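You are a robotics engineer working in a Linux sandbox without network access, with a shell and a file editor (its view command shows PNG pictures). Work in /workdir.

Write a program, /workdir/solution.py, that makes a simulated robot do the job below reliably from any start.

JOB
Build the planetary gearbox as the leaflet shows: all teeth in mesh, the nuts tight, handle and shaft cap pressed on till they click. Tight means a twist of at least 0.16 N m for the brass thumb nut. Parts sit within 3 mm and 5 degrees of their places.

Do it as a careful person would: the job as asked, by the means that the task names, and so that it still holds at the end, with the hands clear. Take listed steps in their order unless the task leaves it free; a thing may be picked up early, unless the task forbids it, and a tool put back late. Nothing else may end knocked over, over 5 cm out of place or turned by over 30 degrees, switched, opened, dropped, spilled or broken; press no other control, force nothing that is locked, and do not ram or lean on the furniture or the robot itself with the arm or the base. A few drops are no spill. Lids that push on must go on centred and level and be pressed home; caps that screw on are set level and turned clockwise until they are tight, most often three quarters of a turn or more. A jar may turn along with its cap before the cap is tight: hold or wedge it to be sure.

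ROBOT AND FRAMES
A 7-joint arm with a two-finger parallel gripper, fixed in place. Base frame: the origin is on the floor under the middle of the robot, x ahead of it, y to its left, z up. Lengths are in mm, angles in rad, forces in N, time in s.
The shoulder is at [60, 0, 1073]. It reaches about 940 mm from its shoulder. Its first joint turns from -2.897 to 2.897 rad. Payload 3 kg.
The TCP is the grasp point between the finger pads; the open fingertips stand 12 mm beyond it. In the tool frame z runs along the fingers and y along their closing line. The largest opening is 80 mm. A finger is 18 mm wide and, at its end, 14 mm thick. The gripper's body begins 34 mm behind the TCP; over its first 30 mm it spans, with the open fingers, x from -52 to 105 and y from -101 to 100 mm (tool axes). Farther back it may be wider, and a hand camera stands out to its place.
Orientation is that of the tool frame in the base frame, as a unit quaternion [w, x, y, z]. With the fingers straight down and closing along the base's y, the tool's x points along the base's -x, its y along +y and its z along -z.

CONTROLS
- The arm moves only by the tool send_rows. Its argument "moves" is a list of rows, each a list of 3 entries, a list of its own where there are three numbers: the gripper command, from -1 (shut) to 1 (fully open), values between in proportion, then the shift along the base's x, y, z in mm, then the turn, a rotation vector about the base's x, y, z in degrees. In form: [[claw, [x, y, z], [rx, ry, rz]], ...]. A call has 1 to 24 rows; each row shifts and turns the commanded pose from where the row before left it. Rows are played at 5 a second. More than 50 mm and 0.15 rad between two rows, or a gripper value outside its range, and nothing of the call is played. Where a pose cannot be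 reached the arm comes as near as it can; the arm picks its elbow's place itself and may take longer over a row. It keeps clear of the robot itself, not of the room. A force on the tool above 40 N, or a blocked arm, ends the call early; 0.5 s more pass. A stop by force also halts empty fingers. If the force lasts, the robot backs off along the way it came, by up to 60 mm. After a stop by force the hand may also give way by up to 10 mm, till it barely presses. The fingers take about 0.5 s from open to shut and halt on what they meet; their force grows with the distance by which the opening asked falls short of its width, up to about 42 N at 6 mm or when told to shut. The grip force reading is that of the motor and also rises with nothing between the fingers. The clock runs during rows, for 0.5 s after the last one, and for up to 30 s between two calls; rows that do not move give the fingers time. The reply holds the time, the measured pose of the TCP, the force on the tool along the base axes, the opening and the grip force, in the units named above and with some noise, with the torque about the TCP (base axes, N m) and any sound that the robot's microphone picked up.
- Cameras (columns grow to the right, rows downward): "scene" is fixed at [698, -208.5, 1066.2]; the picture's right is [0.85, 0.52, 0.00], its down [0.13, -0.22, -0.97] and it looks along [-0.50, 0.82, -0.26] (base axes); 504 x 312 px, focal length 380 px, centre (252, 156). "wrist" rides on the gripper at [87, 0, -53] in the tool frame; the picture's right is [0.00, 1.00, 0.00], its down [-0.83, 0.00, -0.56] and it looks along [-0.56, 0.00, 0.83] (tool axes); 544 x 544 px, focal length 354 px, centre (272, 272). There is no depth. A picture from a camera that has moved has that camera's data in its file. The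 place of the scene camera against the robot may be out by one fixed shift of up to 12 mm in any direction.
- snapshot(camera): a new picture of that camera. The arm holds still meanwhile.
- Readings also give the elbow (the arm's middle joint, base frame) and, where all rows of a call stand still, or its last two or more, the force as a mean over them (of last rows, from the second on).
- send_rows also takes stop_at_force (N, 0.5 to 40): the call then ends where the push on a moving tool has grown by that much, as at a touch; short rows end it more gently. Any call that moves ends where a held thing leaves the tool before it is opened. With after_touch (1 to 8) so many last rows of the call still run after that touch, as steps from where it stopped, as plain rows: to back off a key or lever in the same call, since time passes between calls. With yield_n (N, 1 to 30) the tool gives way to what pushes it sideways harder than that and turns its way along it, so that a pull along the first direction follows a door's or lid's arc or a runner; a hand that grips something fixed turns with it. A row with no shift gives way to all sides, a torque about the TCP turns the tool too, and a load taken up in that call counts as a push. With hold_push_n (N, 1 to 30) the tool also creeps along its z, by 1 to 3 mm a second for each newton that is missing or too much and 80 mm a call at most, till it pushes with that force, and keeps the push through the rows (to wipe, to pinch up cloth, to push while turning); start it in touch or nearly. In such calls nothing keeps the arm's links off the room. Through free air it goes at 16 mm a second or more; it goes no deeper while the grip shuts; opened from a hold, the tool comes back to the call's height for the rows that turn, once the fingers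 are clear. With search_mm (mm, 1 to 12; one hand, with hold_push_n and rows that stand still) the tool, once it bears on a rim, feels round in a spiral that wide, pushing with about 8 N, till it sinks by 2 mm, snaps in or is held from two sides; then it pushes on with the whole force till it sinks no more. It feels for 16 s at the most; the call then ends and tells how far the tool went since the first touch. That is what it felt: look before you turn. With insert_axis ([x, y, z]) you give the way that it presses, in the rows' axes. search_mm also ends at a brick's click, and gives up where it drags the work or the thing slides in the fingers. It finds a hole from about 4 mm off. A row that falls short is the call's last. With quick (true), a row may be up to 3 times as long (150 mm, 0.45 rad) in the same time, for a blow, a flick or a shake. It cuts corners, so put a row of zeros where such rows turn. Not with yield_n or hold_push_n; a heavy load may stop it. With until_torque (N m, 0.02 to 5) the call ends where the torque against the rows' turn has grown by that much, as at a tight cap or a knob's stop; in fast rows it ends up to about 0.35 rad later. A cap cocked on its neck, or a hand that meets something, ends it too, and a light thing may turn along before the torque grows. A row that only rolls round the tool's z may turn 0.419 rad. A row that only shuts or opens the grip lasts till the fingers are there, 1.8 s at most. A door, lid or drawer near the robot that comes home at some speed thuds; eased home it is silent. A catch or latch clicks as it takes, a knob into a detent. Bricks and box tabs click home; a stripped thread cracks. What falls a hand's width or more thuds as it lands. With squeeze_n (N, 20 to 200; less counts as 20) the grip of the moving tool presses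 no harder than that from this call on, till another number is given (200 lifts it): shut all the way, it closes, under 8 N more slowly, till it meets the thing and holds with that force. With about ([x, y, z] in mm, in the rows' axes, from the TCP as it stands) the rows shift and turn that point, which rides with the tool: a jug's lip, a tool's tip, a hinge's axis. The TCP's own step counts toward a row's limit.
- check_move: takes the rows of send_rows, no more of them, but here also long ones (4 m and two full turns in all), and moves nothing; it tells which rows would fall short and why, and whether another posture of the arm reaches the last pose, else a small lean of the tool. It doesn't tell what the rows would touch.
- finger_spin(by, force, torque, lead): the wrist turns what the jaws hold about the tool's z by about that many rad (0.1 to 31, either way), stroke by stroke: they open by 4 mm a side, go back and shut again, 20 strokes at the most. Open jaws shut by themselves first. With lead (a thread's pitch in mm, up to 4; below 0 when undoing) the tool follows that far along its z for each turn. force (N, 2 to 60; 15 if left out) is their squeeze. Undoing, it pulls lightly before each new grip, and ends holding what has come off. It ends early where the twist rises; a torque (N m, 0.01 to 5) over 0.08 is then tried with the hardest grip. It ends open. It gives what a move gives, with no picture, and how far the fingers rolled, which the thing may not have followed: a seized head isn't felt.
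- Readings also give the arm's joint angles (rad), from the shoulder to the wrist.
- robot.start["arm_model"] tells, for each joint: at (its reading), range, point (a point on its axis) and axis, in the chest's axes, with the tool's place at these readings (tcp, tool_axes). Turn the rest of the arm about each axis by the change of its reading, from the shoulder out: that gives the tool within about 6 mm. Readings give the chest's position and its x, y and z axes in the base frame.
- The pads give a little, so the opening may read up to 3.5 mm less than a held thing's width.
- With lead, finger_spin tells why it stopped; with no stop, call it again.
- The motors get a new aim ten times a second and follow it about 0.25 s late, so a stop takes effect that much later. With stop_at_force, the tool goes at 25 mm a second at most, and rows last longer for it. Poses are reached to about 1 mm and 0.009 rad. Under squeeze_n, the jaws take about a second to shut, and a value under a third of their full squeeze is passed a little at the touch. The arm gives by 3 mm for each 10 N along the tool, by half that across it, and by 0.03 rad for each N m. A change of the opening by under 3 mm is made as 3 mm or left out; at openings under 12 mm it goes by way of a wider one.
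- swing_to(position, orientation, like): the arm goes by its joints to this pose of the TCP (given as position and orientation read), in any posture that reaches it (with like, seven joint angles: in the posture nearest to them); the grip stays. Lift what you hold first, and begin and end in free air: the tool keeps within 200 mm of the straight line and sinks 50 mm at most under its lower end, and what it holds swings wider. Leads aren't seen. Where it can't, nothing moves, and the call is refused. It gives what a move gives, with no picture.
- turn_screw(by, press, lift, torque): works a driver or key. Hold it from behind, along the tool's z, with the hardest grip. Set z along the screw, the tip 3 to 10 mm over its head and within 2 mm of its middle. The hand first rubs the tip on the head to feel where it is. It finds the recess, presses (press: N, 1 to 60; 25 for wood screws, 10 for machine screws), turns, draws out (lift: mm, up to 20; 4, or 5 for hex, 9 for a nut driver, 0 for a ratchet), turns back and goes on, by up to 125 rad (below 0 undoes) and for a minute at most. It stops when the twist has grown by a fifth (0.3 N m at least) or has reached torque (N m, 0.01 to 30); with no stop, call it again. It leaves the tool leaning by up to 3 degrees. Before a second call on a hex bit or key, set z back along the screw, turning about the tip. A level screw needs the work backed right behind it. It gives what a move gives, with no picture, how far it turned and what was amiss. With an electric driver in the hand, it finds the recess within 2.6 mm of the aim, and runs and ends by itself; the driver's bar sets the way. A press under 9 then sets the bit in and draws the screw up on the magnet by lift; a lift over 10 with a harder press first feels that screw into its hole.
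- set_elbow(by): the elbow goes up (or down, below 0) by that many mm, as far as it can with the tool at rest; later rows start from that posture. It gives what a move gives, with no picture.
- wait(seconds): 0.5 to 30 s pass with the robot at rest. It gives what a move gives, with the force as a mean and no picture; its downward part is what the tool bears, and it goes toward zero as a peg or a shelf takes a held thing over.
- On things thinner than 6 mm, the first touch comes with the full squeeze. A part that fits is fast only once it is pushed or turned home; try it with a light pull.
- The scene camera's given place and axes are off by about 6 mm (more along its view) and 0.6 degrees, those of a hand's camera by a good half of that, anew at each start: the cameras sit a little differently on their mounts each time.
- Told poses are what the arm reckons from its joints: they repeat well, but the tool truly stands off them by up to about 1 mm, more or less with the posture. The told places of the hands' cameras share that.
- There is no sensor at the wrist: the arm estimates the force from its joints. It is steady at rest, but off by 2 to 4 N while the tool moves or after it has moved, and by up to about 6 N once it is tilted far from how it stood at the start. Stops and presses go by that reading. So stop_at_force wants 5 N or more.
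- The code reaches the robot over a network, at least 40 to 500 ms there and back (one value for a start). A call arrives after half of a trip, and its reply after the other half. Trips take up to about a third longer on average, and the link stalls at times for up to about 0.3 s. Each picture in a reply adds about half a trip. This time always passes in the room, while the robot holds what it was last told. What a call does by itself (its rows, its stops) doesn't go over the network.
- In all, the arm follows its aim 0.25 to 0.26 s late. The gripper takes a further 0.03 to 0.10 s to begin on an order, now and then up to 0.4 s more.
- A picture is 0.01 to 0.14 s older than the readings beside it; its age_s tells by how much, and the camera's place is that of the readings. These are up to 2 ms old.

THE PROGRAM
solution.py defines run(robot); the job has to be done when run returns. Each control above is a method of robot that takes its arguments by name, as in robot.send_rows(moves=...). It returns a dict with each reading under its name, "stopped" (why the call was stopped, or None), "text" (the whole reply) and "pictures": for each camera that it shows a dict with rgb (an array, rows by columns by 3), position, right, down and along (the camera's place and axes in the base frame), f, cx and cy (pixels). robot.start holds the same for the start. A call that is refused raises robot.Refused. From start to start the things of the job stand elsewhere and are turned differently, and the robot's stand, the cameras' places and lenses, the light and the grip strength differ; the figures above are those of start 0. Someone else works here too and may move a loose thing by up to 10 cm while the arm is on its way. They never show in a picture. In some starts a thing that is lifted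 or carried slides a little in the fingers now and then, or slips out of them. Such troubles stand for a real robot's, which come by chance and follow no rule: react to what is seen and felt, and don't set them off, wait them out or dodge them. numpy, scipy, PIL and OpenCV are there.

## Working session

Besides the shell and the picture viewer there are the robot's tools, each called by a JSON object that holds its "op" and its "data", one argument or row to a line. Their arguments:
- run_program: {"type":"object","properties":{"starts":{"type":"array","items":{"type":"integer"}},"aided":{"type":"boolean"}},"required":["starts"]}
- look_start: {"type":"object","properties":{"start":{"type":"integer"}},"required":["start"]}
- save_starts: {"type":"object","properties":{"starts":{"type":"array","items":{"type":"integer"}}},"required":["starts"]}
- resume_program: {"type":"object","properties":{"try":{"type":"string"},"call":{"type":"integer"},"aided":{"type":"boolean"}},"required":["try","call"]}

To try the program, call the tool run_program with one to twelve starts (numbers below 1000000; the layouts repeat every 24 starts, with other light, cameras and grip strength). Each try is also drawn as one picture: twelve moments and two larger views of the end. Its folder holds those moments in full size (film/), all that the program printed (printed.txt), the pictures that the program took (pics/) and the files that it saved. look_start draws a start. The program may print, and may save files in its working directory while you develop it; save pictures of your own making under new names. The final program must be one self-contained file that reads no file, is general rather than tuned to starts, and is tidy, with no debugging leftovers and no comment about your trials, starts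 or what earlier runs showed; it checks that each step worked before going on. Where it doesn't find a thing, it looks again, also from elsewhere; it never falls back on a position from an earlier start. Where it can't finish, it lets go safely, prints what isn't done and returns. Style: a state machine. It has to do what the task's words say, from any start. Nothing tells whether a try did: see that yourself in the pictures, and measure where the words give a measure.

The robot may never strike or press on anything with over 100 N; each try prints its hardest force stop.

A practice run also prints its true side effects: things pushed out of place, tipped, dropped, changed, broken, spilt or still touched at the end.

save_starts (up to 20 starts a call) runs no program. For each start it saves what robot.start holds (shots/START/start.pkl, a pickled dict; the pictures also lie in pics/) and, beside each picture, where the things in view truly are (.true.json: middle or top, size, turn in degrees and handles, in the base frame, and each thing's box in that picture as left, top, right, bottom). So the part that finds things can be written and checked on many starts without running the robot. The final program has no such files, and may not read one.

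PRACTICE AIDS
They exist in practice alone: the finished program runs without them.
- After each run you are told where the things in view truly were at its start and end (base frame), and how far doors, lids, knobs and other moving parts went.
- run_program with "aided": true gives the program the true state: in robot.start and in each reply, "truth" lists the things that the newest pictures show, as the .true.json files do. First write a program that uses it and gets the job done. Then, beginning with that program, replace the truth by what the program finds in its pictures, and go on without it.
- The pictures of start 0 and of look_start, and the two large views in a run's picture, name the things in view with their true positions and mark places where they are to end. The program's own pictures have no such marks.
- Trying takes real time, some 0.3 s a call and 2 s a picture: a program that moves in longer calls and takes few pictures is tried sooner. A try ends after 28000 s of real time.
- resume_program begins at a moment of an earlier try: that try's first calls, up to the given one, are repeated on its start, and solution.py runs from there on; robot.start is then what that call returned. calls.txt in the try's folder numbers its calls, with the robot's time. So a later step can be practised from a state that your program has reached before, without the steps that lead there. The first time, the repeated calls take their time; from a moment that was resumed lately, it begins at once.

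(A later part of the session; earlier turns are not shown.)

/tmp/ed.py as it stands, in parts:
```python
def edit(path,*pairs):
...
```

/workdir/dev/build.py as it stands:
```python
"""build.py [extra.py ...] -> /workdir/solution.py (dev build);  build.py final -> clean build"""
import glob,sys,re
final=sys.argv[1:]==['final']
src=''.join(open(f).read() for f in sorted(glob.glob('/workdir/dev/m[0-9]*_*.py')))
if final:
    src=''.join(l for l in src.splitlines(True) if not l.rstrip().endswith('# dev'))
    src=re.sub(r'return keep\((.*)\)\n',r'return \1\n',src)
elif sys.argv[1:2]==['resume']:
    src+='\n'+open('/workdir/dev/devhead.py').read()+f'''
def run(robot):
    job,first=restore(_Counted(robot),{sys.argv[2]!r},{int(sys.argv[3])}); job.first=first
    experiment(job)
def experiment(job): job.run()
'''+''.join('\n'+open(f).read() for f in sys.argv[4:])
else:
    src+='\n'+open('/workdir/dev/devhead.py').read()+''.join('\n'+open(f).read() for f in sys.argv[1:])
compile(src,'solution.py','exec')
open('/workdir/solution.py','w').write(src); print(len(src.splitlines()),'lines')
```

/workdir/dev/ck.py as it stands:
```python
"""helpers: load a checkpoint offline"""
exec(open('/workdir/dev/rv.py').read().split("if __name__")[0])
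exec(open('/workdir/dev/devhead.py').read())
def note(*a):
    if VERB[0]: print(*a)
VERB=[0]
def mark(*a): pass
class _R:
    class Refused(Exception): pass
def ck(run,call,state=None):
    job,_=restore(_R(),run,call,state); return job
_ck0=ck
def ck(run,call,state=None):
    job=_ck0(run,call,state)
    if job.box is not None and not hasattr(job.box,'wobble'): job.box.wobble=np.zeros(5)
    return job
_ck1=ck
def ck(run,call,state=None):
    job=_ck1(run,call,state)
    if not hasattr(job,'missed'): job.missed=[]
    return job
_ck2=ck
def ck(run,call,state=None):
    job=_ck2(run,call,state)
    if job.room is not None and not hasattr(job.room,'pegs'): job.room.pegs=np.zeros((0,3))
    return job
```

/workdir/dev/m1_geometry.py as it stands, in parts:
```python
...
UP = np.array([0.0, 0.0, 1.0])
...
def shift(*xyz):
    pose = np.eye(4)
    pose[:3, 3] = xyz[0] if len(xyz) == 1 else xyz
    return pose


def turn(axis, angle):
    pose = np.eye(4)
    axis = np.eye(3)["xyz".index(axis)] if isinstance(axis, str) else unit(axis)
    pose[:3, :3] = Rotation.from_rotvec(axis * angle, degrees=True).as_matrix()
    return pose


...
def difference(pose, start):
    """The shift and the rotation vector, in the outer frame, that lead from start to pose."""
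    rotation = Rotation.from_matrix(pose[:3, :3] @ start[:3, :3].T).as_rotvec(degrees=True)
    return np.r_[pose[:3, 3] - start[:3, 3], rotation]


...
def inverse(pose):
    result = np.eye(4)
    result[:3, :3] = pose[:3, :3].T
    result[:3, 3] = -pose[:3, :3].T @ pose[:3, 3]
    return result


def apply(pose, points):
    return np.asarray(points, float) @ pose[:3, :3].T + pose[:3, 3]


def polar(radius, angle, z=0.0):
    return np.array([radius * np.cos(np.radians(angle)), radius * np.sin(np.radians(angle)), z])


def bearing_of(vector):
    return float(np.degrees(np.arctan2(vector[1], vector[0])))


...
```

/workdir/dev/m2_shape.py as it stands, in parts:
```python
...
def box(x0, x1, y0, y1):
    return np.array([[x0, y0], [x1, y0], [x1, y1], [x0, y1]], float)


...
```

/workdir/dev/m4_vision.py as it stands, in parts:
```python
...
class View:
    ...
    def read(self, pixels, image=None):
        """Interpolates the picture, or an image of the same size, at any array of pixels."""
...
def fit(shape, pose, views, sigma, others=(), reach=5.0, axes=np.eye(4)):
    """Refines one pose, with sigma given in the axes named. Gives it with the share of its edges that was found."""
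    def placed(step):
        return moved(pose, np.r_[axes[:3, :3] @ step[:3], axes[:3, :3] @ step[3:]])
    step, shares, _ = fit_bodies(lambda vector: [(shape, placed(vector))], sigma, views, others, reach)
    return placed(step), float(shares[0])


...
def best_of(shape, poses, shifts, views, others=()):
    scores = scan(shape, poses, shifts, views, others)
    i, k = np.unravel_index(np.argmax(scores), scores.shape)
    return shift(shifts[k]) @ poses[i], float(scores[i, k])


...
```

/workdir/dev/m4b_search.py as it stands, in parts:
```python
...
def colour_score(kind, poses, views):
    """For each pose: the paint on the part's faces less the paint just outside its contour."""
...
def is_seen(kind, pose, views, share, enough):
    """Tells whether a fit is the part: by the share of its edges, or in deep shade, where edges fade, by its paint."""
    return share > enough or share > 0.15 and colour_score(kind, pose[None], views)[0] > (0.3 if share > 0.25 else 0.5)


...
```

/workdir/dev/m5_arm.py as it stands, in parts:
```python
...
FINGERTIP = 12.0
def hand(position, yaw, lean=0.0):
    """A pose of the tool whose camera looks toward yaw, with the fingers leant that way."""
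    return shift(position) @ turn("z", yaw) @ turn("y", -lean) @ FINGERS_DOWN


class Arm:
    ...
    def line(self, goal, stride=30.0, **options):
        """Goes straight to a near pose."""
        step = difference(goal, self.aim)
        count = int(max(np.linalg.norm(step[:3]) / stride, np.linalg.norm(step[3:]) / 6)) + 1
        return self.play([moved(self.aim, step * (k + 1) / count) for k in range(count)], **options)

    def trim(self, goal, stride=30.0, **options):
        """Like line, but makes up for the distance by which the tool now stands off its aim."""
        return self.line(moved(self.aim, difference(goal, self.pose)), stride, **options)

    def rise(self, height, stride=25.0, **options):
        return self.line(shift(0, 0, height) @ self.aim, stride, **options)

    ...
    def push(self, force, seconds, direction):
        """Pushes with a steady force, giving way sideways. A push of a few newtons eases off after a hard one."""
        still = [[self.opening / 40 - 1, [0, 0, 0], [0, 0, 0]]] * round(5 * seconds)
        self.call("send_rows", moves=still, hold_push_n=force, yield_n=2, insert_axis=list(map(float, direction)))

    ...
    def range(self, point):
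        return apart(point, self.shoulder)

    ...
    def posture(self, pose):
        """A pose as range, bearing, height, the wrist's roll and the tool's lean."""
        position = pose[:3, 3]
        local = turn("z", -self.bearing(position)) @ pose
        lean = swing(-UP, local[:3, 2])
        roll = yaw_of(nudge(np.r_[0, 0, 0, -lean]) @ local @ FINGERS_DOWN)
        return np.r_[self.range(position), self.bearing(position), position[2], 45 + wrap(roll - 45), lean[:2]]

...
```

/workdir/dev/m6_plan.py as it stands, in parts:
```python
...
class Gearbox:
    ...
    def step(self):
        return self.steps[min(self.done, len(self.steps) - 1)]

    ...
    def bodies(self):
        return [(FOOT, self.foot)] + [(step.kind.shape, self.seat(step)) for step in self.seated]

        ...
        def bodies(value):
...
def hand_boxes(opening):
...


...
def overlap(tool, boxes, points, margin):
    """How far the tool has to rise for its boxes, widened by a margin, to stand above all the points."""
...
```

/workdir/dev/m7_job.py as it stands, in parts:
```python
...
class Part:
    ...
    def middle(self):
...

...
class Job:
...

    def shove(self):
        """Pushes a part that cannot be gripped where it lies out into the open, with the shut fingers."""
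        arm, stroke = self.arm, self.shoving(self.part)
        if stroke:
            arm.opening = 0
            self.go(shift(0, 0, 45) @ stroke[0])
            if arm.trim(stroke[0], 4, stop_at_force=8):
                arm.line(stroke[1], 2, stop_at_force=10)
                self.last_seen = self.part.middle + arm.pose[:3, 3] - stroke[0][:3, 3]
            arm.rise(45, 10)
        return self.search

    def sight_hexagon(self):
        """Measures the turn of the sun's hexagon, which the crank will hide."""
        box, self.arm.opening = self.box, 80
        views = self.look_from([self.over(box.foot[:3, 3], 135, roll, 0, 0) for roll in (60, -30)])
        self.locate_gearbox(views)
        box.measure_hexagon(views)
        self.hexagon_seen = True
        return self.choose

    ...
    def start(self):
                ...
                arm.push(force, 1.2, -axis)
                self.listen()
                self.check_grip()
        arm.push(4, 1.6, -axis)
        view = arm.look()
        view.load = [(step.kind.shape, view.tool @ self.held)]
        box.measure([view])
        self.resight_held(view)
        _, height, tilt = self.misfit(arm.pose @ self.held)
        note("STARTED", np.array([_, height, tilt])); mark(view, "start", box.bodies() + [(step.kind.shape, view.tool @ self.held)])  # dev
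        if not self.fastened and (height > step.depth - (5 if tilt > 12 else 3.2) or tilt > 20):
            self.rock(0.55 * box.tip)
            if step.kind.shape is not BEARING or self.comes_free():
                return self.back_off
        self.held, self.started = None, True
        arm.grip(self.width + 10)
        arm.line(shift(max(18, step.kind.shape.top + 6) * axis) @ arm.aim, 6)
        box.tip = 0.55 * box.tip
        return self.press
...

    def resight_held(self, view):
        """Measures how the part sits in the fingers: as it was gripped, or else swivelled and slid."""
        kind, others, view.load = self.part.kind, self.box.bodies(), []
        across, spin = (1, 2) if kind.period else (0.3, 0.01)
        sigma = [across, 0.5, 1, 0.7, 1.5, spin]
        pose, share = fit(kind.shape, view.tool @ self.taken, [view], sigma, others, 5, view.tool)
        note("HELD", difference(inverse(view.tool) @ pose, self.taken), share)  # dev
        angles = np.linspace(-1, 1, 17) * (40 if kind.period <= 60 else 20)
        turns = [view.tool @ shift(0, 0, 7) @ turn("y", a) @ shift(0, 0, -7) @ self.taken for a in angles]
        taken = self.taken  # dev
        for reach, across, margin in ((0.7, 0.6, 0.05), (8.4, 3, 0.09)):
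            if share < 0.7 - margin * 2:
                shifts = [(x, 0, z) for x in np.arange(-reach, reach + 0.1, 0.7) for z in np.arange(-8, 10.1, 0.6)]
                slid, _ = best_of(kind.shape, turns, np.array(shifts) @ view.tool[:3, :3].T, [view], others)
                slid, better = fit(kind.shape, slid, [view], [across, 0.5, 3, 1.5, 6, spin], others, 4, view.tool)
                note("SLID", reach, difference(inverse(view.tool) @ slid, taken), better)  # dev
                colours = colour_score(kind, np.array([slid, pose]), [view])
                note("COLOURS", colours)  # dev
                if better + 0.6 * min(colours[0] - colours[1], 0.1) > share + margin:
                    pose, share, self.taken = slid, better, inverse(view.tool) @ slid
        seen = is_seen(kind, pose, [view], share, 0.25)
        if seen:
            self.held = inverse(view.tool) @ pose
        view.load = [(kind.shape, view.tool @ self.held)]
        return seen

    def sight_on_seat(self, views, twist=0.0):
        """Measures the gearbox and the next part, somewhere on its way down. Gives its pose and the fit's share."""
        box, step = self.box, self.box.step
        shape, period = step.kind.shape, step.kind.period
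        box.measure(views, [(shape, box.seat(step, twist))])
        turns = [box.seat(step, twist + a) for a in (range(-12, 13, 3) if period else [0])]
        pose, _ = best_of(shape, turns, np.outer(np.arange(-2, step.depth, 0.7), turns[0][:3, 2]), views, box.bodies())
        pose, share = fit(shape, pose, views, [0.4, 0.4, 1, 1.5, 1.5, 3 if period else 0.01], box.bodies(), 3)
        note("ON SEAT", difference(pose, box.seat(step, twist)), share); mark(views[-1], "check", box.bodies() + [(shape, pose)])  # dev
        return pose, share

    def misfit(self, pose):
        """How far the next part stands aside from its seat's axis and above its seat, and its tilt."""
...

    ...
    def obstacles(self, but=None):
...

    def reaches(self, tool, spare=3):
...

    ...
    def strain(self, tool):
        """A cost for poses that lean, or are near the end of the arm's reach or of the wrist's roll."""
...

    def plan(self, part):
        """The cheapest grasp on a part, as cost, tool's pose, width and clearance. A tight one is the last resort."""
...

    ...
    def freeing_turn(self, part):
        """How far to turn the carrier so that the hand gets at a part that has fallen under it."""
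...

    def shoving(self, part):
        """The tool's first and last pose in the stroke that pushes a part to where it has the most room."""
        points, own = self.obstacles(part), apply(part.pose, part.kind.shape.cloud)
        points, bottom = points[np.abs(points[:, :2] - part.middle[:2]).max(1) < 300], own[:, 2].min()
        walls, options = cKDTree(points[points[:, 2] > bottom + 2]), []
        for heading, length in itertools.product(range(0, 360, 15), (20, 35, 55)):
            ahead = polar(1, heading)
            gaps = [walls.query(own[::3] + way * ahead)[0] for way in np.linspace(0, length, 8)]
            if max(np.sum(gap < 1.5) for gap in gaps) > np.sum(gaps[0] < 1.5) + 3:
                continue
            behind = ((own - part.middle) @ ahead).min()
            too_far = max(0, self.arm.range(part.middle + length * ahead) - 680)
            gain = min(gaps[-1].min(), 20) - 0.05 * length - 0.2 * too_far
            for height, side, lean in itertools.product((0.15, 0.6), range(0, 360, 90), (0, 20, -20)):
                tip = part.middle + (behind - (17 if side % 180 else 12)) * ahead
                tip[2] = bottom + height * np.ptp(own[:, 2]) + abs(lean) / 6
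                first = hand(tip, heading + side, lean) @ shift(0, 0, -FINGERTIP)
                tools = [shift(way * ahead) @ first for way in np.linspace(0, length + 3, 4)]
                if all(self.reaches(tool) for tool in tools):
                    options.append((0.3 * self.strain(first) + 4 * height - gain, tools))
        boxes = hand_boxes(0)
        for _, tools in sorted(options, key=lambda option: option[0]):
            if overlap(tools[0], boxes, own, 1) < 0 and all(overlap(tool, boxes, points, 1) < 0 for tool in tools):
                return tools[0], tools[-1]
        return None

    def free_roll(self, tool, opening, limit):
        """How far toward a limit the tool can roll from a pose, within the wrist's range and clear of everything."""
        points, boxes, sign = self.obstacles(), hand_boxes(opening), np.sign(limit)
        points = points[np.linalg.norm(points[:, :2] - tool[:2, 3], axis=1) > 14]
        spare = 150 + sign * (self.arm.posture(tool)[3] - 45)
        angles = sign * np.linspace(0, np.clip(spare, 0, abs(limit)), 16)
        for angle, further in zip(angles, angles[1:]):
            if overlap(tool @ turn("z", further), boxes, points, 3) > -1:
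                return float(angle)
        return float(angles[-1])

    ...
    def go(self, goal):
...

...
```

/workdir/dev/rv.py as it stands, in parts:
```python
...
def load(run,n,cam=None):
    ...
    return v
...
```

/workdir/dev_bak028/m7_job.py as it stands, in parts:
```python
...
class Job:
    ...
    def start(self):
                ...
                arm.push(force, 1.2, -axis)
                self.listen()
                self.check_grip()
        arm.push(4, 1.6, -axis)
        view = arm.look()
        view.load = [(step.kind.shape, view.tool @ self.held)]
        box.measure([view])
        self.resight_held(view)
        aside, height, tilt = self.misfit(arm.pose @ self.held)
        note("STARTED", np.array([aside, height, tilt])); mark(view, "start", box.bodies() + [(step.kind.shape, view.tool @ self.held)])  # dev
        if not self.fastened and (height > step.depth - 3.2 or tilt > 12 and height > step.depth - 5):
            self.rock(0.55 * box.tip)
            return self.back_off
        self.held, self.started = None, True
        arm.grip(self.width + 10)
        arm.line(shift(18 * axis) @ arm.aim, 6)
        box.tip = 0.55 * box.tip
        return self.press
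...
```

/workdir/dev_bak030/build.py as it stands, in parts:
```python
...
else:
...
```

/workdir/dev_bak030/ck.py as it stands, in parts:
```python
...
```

```bash
cd /workdir && cp -r dev dev_bak031 && cat > /tmp/e.py <<'EOF'
exec(open('/workdir/dev/ed.py').read())
edit('m7_job.py',
(('''    def resight_held(self, view):''','''    def sight_on_seat('''),'''    def resight_held(self, view):
        """Measures how the part sits in the fingers: as it was gripped, or else swivelled and slid.

        One view tells little of a small part's depth, so a pose that lies off across the pads has to fit much better.
        """
        kind, others, view.load = self.part.kind, self.box.bodies(), []
        across, spin = (1, 2) if kind.period else (0.3, 0.01)
        sigma = [across, 0.5, 1, 0.7, 1.5, spin]
        pose, share = fit(kind.shape, view.tool @ self.taken, [view], sigma, others, 5, view.tool)
        note("HELD", difference(inverse(view.tool) @ pose, self.taken), share)  # dev
        angles = np.linspace(-1, 1, 17) * (40 if kind.period <= 60 else 20)
        turns = [view.tool @ shift(0, 0, 7) @ turn("y", a) @ shift(0, 0, -7) @ self.taken for a in angles]
        for reach, across, margin in ((0.7, 0.6, 0.05), (8.4, 3, 0.09)):
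            if share < 0.7 - margin * 2:
                shifts = [(x, 0, z) for x in np.arange(-reach, reach + 0.1, 0.7) for z in np.arange(-8, 10.1, 0.6)]
                slid, _ = best_of(kind.shape, turns, np.array(shifts) @ view.tool[:3, :3].T, [view], others)
                slid, better = fit(kind.shape, slid, [view], [across, 0.5, 3, 1.5, 6, spin], others, 4, view.tool)
                drift = abs(apply(inverse(view.tool) @ slid @ inverse(self.taken), [0, 0, 7])[0]) / kind.shape.radius
                colours = colour_score(kind, np.array([slid, pose]), [view])
                note("SLID", reach, difference(inverse(view.tool) @ slid, self.taken), round(better, 2), round(drift, 2), colours)  # dev
                if better + 0.6 * min(colours[0] - colours[1], 0.1) - 0.4 * drift > share + margin:
                    pose, share = slid, better
        seen = is_seen(kind, pose, [view], share, 0.25)
        if seen:
            self.held = inverse(view.tool) @ pose
        view.load = [(kind.shape, view.tool @ self.held)]
        return seen

'''))
EOF
cat dev/ed.py; python /tmp/e.py; grep -n "def sight_on_seat" dev/m7_job.py
cat > /tmp/h.py <<'EOF'
exec(open('/workdir/dev/ck.py').read())
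import re
cv2.setNumThreads(1)
def nums(l): return [float(x) for x in re.findall(r'-?\d+\.?\d*(?:e-?\d+)?',l)]
runs=[d.split('/')[-1] for d in sorted(glob.glob('/workdir/runs/03*_*')+glob.glob('/workdir/runs/029_*'),reverse=True)][int(sys.argv[1])::2]
for run in runs:
    L=open('/workdir/runs/'+run+'/log.txt').read().split('\n')
    S=[(i,l.split()[1],l.split()[2],int(l.split()[-1])) for i,l in enumerate(L) if l.startswith('=====')]
    taken=None
    for k,(i,st,kind,call) in enumerate(S[:-1]):
        if st=='carry' and S[k-1][1]=='take': taken=(call,None); dirty=False
        if st not in('align','start'): continue
        B=L[i:S[k+1][0]]; H=[nums(l) for l in B if l.startswith('HELD')]; D=[nums(l) for l in B if l.startswith('SLID')]
        if not H: continue
        dirty|=any(d[-1]>H[0][-1]+0.02 for d in D)
        if not dirty: continue
        n=[int(l.split()[1]) for l in B if l.startswith('VIEW')][0]
        if taken[1] is None: taken=(taken[0],ck(run,taken[0],'carry').taken)
        job=ck(run,S[k+1][3],S[k+1][1]); before=ck(run,call,st)
        old=job.held if job.held is not None else job.taken
        job.part=before.part; job.taken=taken[1]; job.held=before.held
        v=load(run,n,job.arm.camera); seen=job.resight_held(v)
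        a,b=difference(old,taken[1]),difference(job.held,taken[1])
        d=np.abs(a-b); flag='!!' if d[[0,2]].max()>1.2 or d[4]>6 or not seen else '  '
        print(flag,run,n,st,kind,'old',a[[0,2,4]].round(1),'new',b[[0,2,4]].round(1),seen,'->',S[k+1][1],flush=True)
EOF
export OMP_NUM_THREADS=1; (timeout 400 python /tmp/h.py 0 > /tmp/h0.txt 2>&1 & timeout 400 python /tmp/h.py 1 > /tmp/h1.txt 2>&1; wait); cat /tmp/h0.txt /tmp/h1.txt | wc -l;  cat /tmp/h0.txt /tmp/h1.txt | grep -v "^  "
grep -h STARTED runs/030_*/log.txt runs/025_*/log.txt | tr -d '[]' | awk '{print $2}' | sort -n | tail -8
```

```text
def edit(path,*pairs):
    path='/workdir/dev/'+path; s=open(path).read()
    for old,new in pairs:
        if isinstance(old,tuple):
            assert s.count(old[0])==1,(path,old[0],s.count(old[0]))
            a=s.index(old[0]); b=s.index(old[1],a+1) if old[1] else len(s); s=s[:a]+new+s[b:]
        else:
            assert s.count(old)==1,(path,old,s.count(old)); s=s.replace(old,new)
    open(path,'w').write(s)
832:    def sight_on_seat(self, views, twist=0.0):
217
!! 030_start23 19 align collar old [-1.6  1.6 -1.3] new [-0.3  0.7 -0. ] True -> lower
!! 030_start23 27 align bearing old [-1.7  1.4 -0.9] new [-0.2  0.5 -0.2] True -> align
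!! 030_start23 28 align bearing old [-1.3  1.   0.9] new [0.  0.1 1.6] True -> start
!! 030_start23 29 start bearing old [-1.7  1.4 -0.9] new [ 0.1 -0.   1.2] True -> press
!! 030_start23 78 align sleeve old [-1.9  8.1 40.3] new [-0.   0.  -1.1] True -> set_down
!! 030_start23 90 align sleeve old [ 4.3  3.  40.1] new [-0.  -0.3 -0.9] True -> set_down
!! 030_start23 102 align sleeve old [ 4.6  2.5 40.3] new [-0.  -0.4 -1. ] True -> set_down
!! 030_start131 27 align bearing old [-1.6  1.3 -2.2] new [-0.2  0.4 -1.4] True -> align
!! 030_start131 28 align bearing old [-1.2  0.8 -0.3] new [ 0.1 -0.1  0.5] True -> start
!! 030_start131 29 start bearing old [-1.6  1.3 -2.2] new [ 0.  -0.9  0.4] True -> press
!! 030_start127 136 start handle old [1.7 0.3 5.4] new [0.2 0.9 3.8] True -> press
!! 030_start125 24 align carrier old [ 0.8 -0.3  0.1] new [ 0.8 -0.3  0.1] False -> set_down
!! 030_start125 41 align bearing old [-2.9  2.6 -1.8] new [-0.3  0.8 -0.2] True -> align
!! 030_start125 42 align bearing old [-2.5  1.9 -1.2] new [0.1 0.2 1. ] True -> start
!! 030_start125 43 start bearing old [ -7.7   0.5 -41. ] new [ -2.2  -2.8 -44.4] True -> press
!! 030_start125 51 align bearing old [-1.5  1.2 -1.8] new [-0.2  0.3 -1.3] True -> start
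!! 030_start125 52 start bearing old [-5.9 -5.9 22.5] new [0.  0.2 1.8] True -> back_off
!! 030_start121 27 align bearing old [-1.6  1.3 -1.4] new [-0.3  0.5 -0.7] True -> align
!! 030_start121 28 align bearing old [-1.2  0.7 -0.3] new [ 0.1 -0.1  0.8] True -> start
!! 030_start121 29 start bearing old [-1.1  0.5 -1.6] new [ 0.1 -0.3 -0.7] True -> back_off
!! 030_start121 30 align bearing old [-1.7  1.3 -2.9] new [-0.2  0.4 -2. ] True -> align
!! 030_start121 31 align bearing old [-1.2  0.7 -1.3] new [ 0.1 -0.2 -0.4] True -> start
!! 030_start121 32 start bearing old [-1.6  1.3 -1.4] new [ 0.1 -0.3 -1.1] True -> press
!! 030_start121 38 align bearing old [-1.1  0.5 -1. ] new [ 0.1 -0.3 -0.2] True -> start
!! 030_start121 39 start bearing old [-1.5  1.  -2.2] new [ 0.  -0.2 -0.2] True -> press
!! 029_start98 39 align bearing old [-1.6  1.  -1.2] new [-0.1  0.2 -0.5] True -> start
!! 029_start98 40 start bearing old [-1.6  1.  -1.2] new [-0.1  0.1 -1. ] True -> press
!! 029_start82 24 align carrier old [-0.2  0.7  0.1] new [-0.2  0.7  0.1] False -> set_down
!! 029_start82 34 align bearing old [-3.3  2.  -2.2] new [-0.2  0.  -0.5] True -> align
!! 029_start82 35 align bearing old [-2.9  1.5 -0.1] new [-0.  -0.3  1.5] True -> start
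!! 029_start82 36 start bearing old [-3.3  2.  -2.2] new [-0.1 -1.   1. ] True -> press
!! 029_start82 142 start handle old [ 1.5 -0.2  4.1] new [0.1 0.4 2.8] True -> press
!! 029_start78 34 align bearing old [-1.8  1.3 -1.2] new [-0.3  0.4 -0.5] True -> align
!! 029_start78 35 align bearing old [-1.5  0.9  0.7] new [-0.1  0.   1.5] True -> start
!! 029_start78 36 start bearing old [-1.8  1.3 -1.2] new [-0.  -0.1  1.2] True -> press
!! 029_start78 48 align bearing old [-1.8  1.3 -1.8] new [-0.2  0.3 -0.9] True -> align
!! 029_start78 49 align bearing old [-1.5  0.9  0.1] new [-0.2  0.1  1. ] True -> start
!! 029_start78 50 start bearing old [-1.8  1.3 -1.8] new [-0.1 -0.   0.5] True -> press
!! 029_start75 110 align sleeve old [-1.6  0.6 -1.4] new [-0.3 -0.1 -0.8] True -> lower
!! 031_start22 42 align bearing old [-1.9  0.3 -0.5] new [-0.1 -0.8  0.2] True -> align
!! 031_start22 43 align bearing old [-1.8 -0.1  0.8] new [-0.5 -0.9  1.6] True -> start
!! 031_start22 45 align bearing old [-2.3 -0.4 -1.2] new [-0.  -1.4 -4. ] True -> align
!! 031_start22 48 align bearing old [-3.3 -1.7 -1.4] new [-2.  -2.4 -0.7] True -> align
!! 031_start22 49 align bearing old [-2.9 -2.2 -0.3] new [-0.7 -3.5  1. ] True -> start
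!! 031_start22 57 align bearing old [-4.5  2.  -3.2] new [-0.2 -0.5 -0.9] True -> align
!! 031_start22 58 align bearing old [-4.1  1.6 -1.3] new [-0.3 -0.7  0.8] True -> start
!! 031_start22 59 start bearing old [ -8.4  -0.9 -44.3] new [ -5.   -3.3 -44. ] True -> back_off
!! 031_start22 63 align bearing old [-4.7  2.5 -2.9] new [-0.1 -0.3 -0.7] True -> align
!! 031_start22 64 align bearing old [-4.4  2.1 -1. ] new [-0.4 -0.4  1.2] True -> start
!! 031_start22 65 start bearing old [-4.4  2.  -1.8] new [-0.4 -0.4  0.5] True -> back_off
!! 031_start22 67 align bearing old [-4.7  2.5 -3. ] new [-0.1 -0.3 -0.7] True -> align
!! 031_start22 68 align bearing old [-4.3  2.  -1.1] new [-0.4 -0.3  1.1] True -> start
!! 031_start22 69 start bearing old [ -6.7   2.1 -21.2] new [ -2.9  -0.3 -22.8] True -> press
!! 030_start22 34 align bearing old [-2.1  1.  -1.4] new [-0.2 -0.1 -0.5] True -> align
!! 030_start22 35 align bearing old [-1.7  0.5 -0.1] new [-0.2 -0.4  0.8] True -> start
!! 030_start22 44 align bearing old [-4.3  2.5 -3. ] new [-0.1  0.  -1. ] True -> start
!! 030_start22 45 start bearing old [ -1.6  -5.2 -50.9] new [ -2.9  -3.8 -37.2] True -> back_off
!! 030_start22 51 align bearing old [-1.9  1.3 -2.1] new [-0.2  0.3 -1.3] True -> start
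!! 030_start22 52 start bearing old [-1.9  1.3 -2.1] new [-0.1 -0.4  0.4] True -> press
!! 030_start130 27 align bearing old [-2.9  2.5 -3.3] new [-0.2  0.8 -1.6] True -> align
!! 030_start130 28 align bearing old [-2.4  1.9 -1.2] new [0.1 0.3 0.3] True -> start
!! 030_start130 29 start bearing old [-2.5  1.9 -2. ] new [ 0.1  0.2 -0.3] True -> back_off
!! 030_start130 30 align bearing old [-2.9  2.5 -3.5] new [-0.2  0.6 -0.2] True -> align
!! 030_start130 31 align bearing old [-2.5  1.9 -1.5] new [0.1 0.3 0.1] True -> start
!! 030_start130 32 start bearing old [-2.9  2.5 -3.3] new [0.1 0.2 0.1] True -> press
!! 030_start130 127 start handle old [0. 0. 0.] new [0.3 1.4 3.3] True -> press
!! 030_start126 27 align bearing old [ 5.3  4.3 40.1] new [-0.2  0.2 -0.3] True -> set_down
!! 030_start126 42 start bearing old [-0.9 -0.4 -0.5] new [ 0.3 -1.6 -2.1] True -> press
!! 030_start126 49 start bearing old [1.7 0.6 0.6] new [ 0.4  1.3 -0.1] True -> press
!! 030_start126 81 align sleeve old [-1.3  0.5 -1.4] new [-0.  -0.1 -0.6] True -> lower
!! 029_start83 37 align bearing old [-1.5  1.8 -2.5] new [-0.2  1.  -1.5] True -> align
!! 029_start83 39 start bearing old [-1.5  1.8 -2.5] new [-0.   0.2  1.1] True -> press
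!! 029_start80 151 start handle old [2.  0.1 1. ] new [0.3 1.  0.3] True -> press
!! 029_start77 19 align collar old [-1.7  1.2 -1.4] new [-0.3  0.4 -0.8] True -> lower
!! 029_start77 49 align bearing old [-1.5  1.  -1.3] new [-0.3  0.2 -0.5] True -> align
!! 029_start77 51 start bearing old [-1.5  1.  -1.3] new [-0.  -0.4  0.3] True -> press
!! 029_start73 31 align bearing old [-1.7  1.4 -2.4] new [-0.3  0.6 -1.6] True -> align
!! 029_start73 32 align bearing old [-1.2  0.8 -0.8] new [0.  0.  0.1] True -> start
!! 029_start73 33 start bearing old [-1.6  0.9 -6.2] new [-0.2 -0.1 -5.7] True -> back_off
!! 029_start73 34 align bearing old [-1.6  0.9 -6.2] new [ 0.1 -0.8 -7.8] True -> align
!! 029_start73 35 align bearing old [-1.4  0.3 -8.8] new [-0.  -0.6 -7.5] True -> start
!! 029_start73 36 start bearing old [-1.7  1.4 -2.4] new [ -2.5   1.1 -11.3] True -> press
!! 029_start103 34 align bearing old [-1.7  1.  -1.3] new [-0.2  0.1 -0.4] True -> align
!! 029_start103 47 align bearing old [-1.5  1.  -1.6] new [-0.1  0.1 -0.9] True -> align
!! 029_start103 49 start bearing old [-1.5  1.  -1.6] new [-0.1 -0.4  0.7] True -> press
!! 029_start103 54 align bearing old [-1.4  0.9 -1.9] new [-0.1  0.2 -1.2] True -> align
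1.94
1.98
2.51
2.63
2.72
4.06
4.61
6.46
```

```bash
cd /workdir && cat > /tmp/e.py <<'EOF'
exec(open('/workdir/dev/ed.py').read())
edit('m7_job.py',
(('''    def shove(self):''','''    def sight_hexagon('''),'''    def shove(self):
        """Moves a part that cannot be gripped where it lies into the open: pushed aside, or drawn along by its top."""
        arm, stroke = self.arm, self.shoving(self.part)
        if stroke:
            (first, way, on_top), arm.opening = stroke, 0
            self.go(shift(0, 0, 45) @ first)
            if arm.trim(first, 4, stop_at_force=8) or on_top:
                if on_top:
                    arm.push(8, 1.2, -UP)
                    arm.line(shift(way) @ arm.aim, 2, hold_push_n=8, insert_axis=[0, 0, -1])
                else:
                    arm.line(shift(way) @ first, 2, stop_at_force=10)
                self.last_seen = self.part.middle + arm.pose[:3, 3] - first[:3, 3]
            arm.rise(45, 10)
        return self.search

'''),
(('''    def shoving(self, part):''','''    def free_roll('''),'''    def shoving(self, part):
        """The stroke that takes a part to where it has most room: first pose, way, and whether it bears on the top."""
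        points, own = self.obstacles(part), apply(part.pose, part.kind.shape.cloud)
        points, bottom = points[np.abs(points[:, :2] - part.middle[:2]).max(1) < 300], own[:, 2].min()
        walls, options = cKDTree(points[points[:, 2] > bottom + 2]), []
        for heading, length in itertools.product(range(0, 360, 15), (12, 20, 35, 55)):
            ahead = polar(1, heading)
            gaps = [walls.query(own[::3] + way * ahead)[0] for way in np.linspace(0, length, 8)]
            if max(np.sum(gap < 1.5) for gap in gaps) > np.sum(gaps[0] < 1.5) + 3:
                continue
            behind = ((own - part.middle) @ ahead).min()
            too_far = max(0, self.arm.range(part.middle + length * ahead) - 680)
            gain = min(gaps[-1].min(), 20) - 0.05 * length - 0.2 * too_far
            pushes = [(behind - (17 if side % 180 else 12), height, side) for height in (0.15, 0.6)
                      for side in range(0, 360, 90)]
            drags = [(4, 1, side) for side in range(0, 360, 30)]
            for (reach, height, side), lean in itertools.product(pushes + drags, (0, 20, -20)):
                tip = part.middle + reach * ahead
                tip[2] = bottom + height * np.ptp(own[:, 2]) + 0.3 + abs(lean) / 6
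                first = hand(tip, heading + side, lean) @ shift(0, 0, -FINGERTIP)
                if self.reaches(first) and self.reaches(shift(length * ahead) @ first):
                    cost = 0.3 * self.strain(first) + 4 * height + 6 * (height == 1) - gain
                    options.append((cost, first, (length + 3) * ahead, height == 1))
        boxes, points = hand_boxes(0), points[points[:, 2] > bottom - 2]
        for _, first, way, on_top in sorted(options, key=lambda option: option[0]):
            tools = [shift(share * way) @ first for share in (0, 1, 0.33, 0.67)]
            if overlap(first, boxes, own, 1) < 0 and all(overlap(tool, boxes, points, 1) < 0 for tool in tools):
                return first, way, on_top
        return None

'''),
('''        _, height, tilt = self.misfit(arm.pose @ self.held)
        note("STARTED", np.array([_, height, tilt]))''','''        aside, height, tilt = self.misfit(arm.pose @ self.held)
        note("STARTED", np.array([aside, height, tilt]))'''),
('''(height > step.depth - (5 if tilt > 12 else 3.2) or tilt > 20):''','''(height > step.depth - (5 if tilt > 12 else 3.2) or tilt > 20 or aside > 3.5):'''))
EOF
python /tmp/e.py; cat > /tmp/a.py <<'EOF'
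exec(open('/workdir/dev/ck.py').read())
import time
job=ck('031_start22',331,'shove'); part=job.part; box=job.box
loc=apply(inverse(box.foot),part.middle); print(loc,np.hypot(*loc[:2]),bearing_of(loc),box.angle)
t=time.time(); s=job.shoving(part); print(time.time()-t)
if s: print(job.arm.posture(s[0]),s[1],s[2],inverse(box.foot)[:3,:3]@s[1])
# map of graspability
base=part.pose.copy()
for r in (26,31,37,44,52,62):
    row=[]
    for a in range(0,120,15):
        part.pose=base.copy(); part.pose[:2,3]=apply(box.foot,polar(r,a))[:2]
        ok=job.plan(part); tr=0 if ok else job.freeing_turn(part)
        row.append('ok' if ok else tr or '--')
    print(r,row,flush=True)
EOF
timeout 500 python /tmp/a.py
```

```text
(no output)
```

```bash
cd /workdir; grep -n "on_top" dev/m7_job.py | head; (timeout 100 python -u /tmp/a.py; echo rc $?) 2>&1 | tail -20
```

```text
243:            (first, way, on_top), arm.opening = stroke, 0
245:            if arm.trim(first, 4, stop_at_force=8) or on_top:
246:                if on_top:
1061:        for _, first, way, on_top in sorted(options, key=lambda option: option[0]):
1064:                return first, way, on_top
[-11.71 -27.96  15.91] 30.316294273837894 -112.7278690890356 57.3634705412459
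30.85279893875122
rc 124
```

```bash
cd /workdir && cat > /tmp/e.py <<'EOF'
exec(open('/workdir/dev/ed.py').read())
old=open('/workdir/dev_bak031/m7_job.py').read()
def part(a,b): i=old.index(a); return old[i:old.index(b,i)]
edit('m7_job.py',
(('    def shove(self):','    def sight_hexagon('),part('    def shove(self):','    def sight_hexagon(')),
(('    def shoving(self, part):','    def free_roll('),part('    def shoving(self, part):','    def free_roll(')))
EOF
python /tmp/e.py; diff dev_bak031/m7_job.py dev/m7_job.py; python dev/build.py final && python dev/lint.py; python dev/build.py; rm -rf dev_bak032; cp -r dev dev_bak032; df -h /workdir | tail -1
```

```text
503,505c503,505
<         _, height, tilt = self.misfit(arm.pose @ self.held)
<         note("STARTED", np.array([_, height, tilt])); mark(view, "start", box.bodies() + [(step.kind.shape, view.tool @ self.held)])  # dev
<         if not self.fastened and (height > step.depth - (5 if tilt > 12 else 3.2) or tilt > 20):
---
>         aside, height, tilt = self.misfit(arm.pose @ self.held)
>         note("STARTED", np.array([aside, height, tilt])); mark(view, "start", box.bodies() + [(step.kind.shape, view.tool @ self.held)])  # dev
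>         if not self.fastened and (height > step.depth - (5 if tilt > 12 else 3.2) or tilt > 20 or aside > 3.5):
805c805,808
<         """Measures how the part sits in the fingers: as it was gripped, or else swivelled and slid."""
---
>         """Measures how the part sits in the fingers: as it was gripped, or else swivelled and slid.
> 
>         One view tells little of a small part's depth, so a pose that lies off across the pads has to fit much better.
>         """
813d815
<         taken = self.taken  # dev
819c821
<                 note("SLID", reach, difference(inverse(view.tool) @ slid, taken), better)  # dev
---
>                 drift = abs(apply(inverse(view.tool) @ slid @ inverse(self.taken), [0, 0, 7])[0]) / kind.shape.radius
821,823c823,825
<                 note("COLOURS", colours)  # dev
<                 if better + 0.6 * min(colours[0] - colours[1], 0.1) > share + margin:
<                     pose, share, self.taken = slid, better, inverse(view.tool) @ slid
---
>                 note("SLID", reach, difference(inverse(view.tool) @ slid, self.taken), round(better, 2), round(drift, 2), colours)  # dev
>                 if better + 0.6 * min(colours[0] - colours[1], 0.1) - 0.4 * drift > share + margin:
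>                     pose, share = slid, better
2635 lines
unused globals set()
unused methods []
unused attrs []
unknown attrs set()
unused local scan 657 {'score'}
LEFTOVER 1256     def reopen(self, step):
LEFTOVER 2075                 box.reopen(step)
2720 lines
/dev/vda        252G   27G   55G  33% /
```

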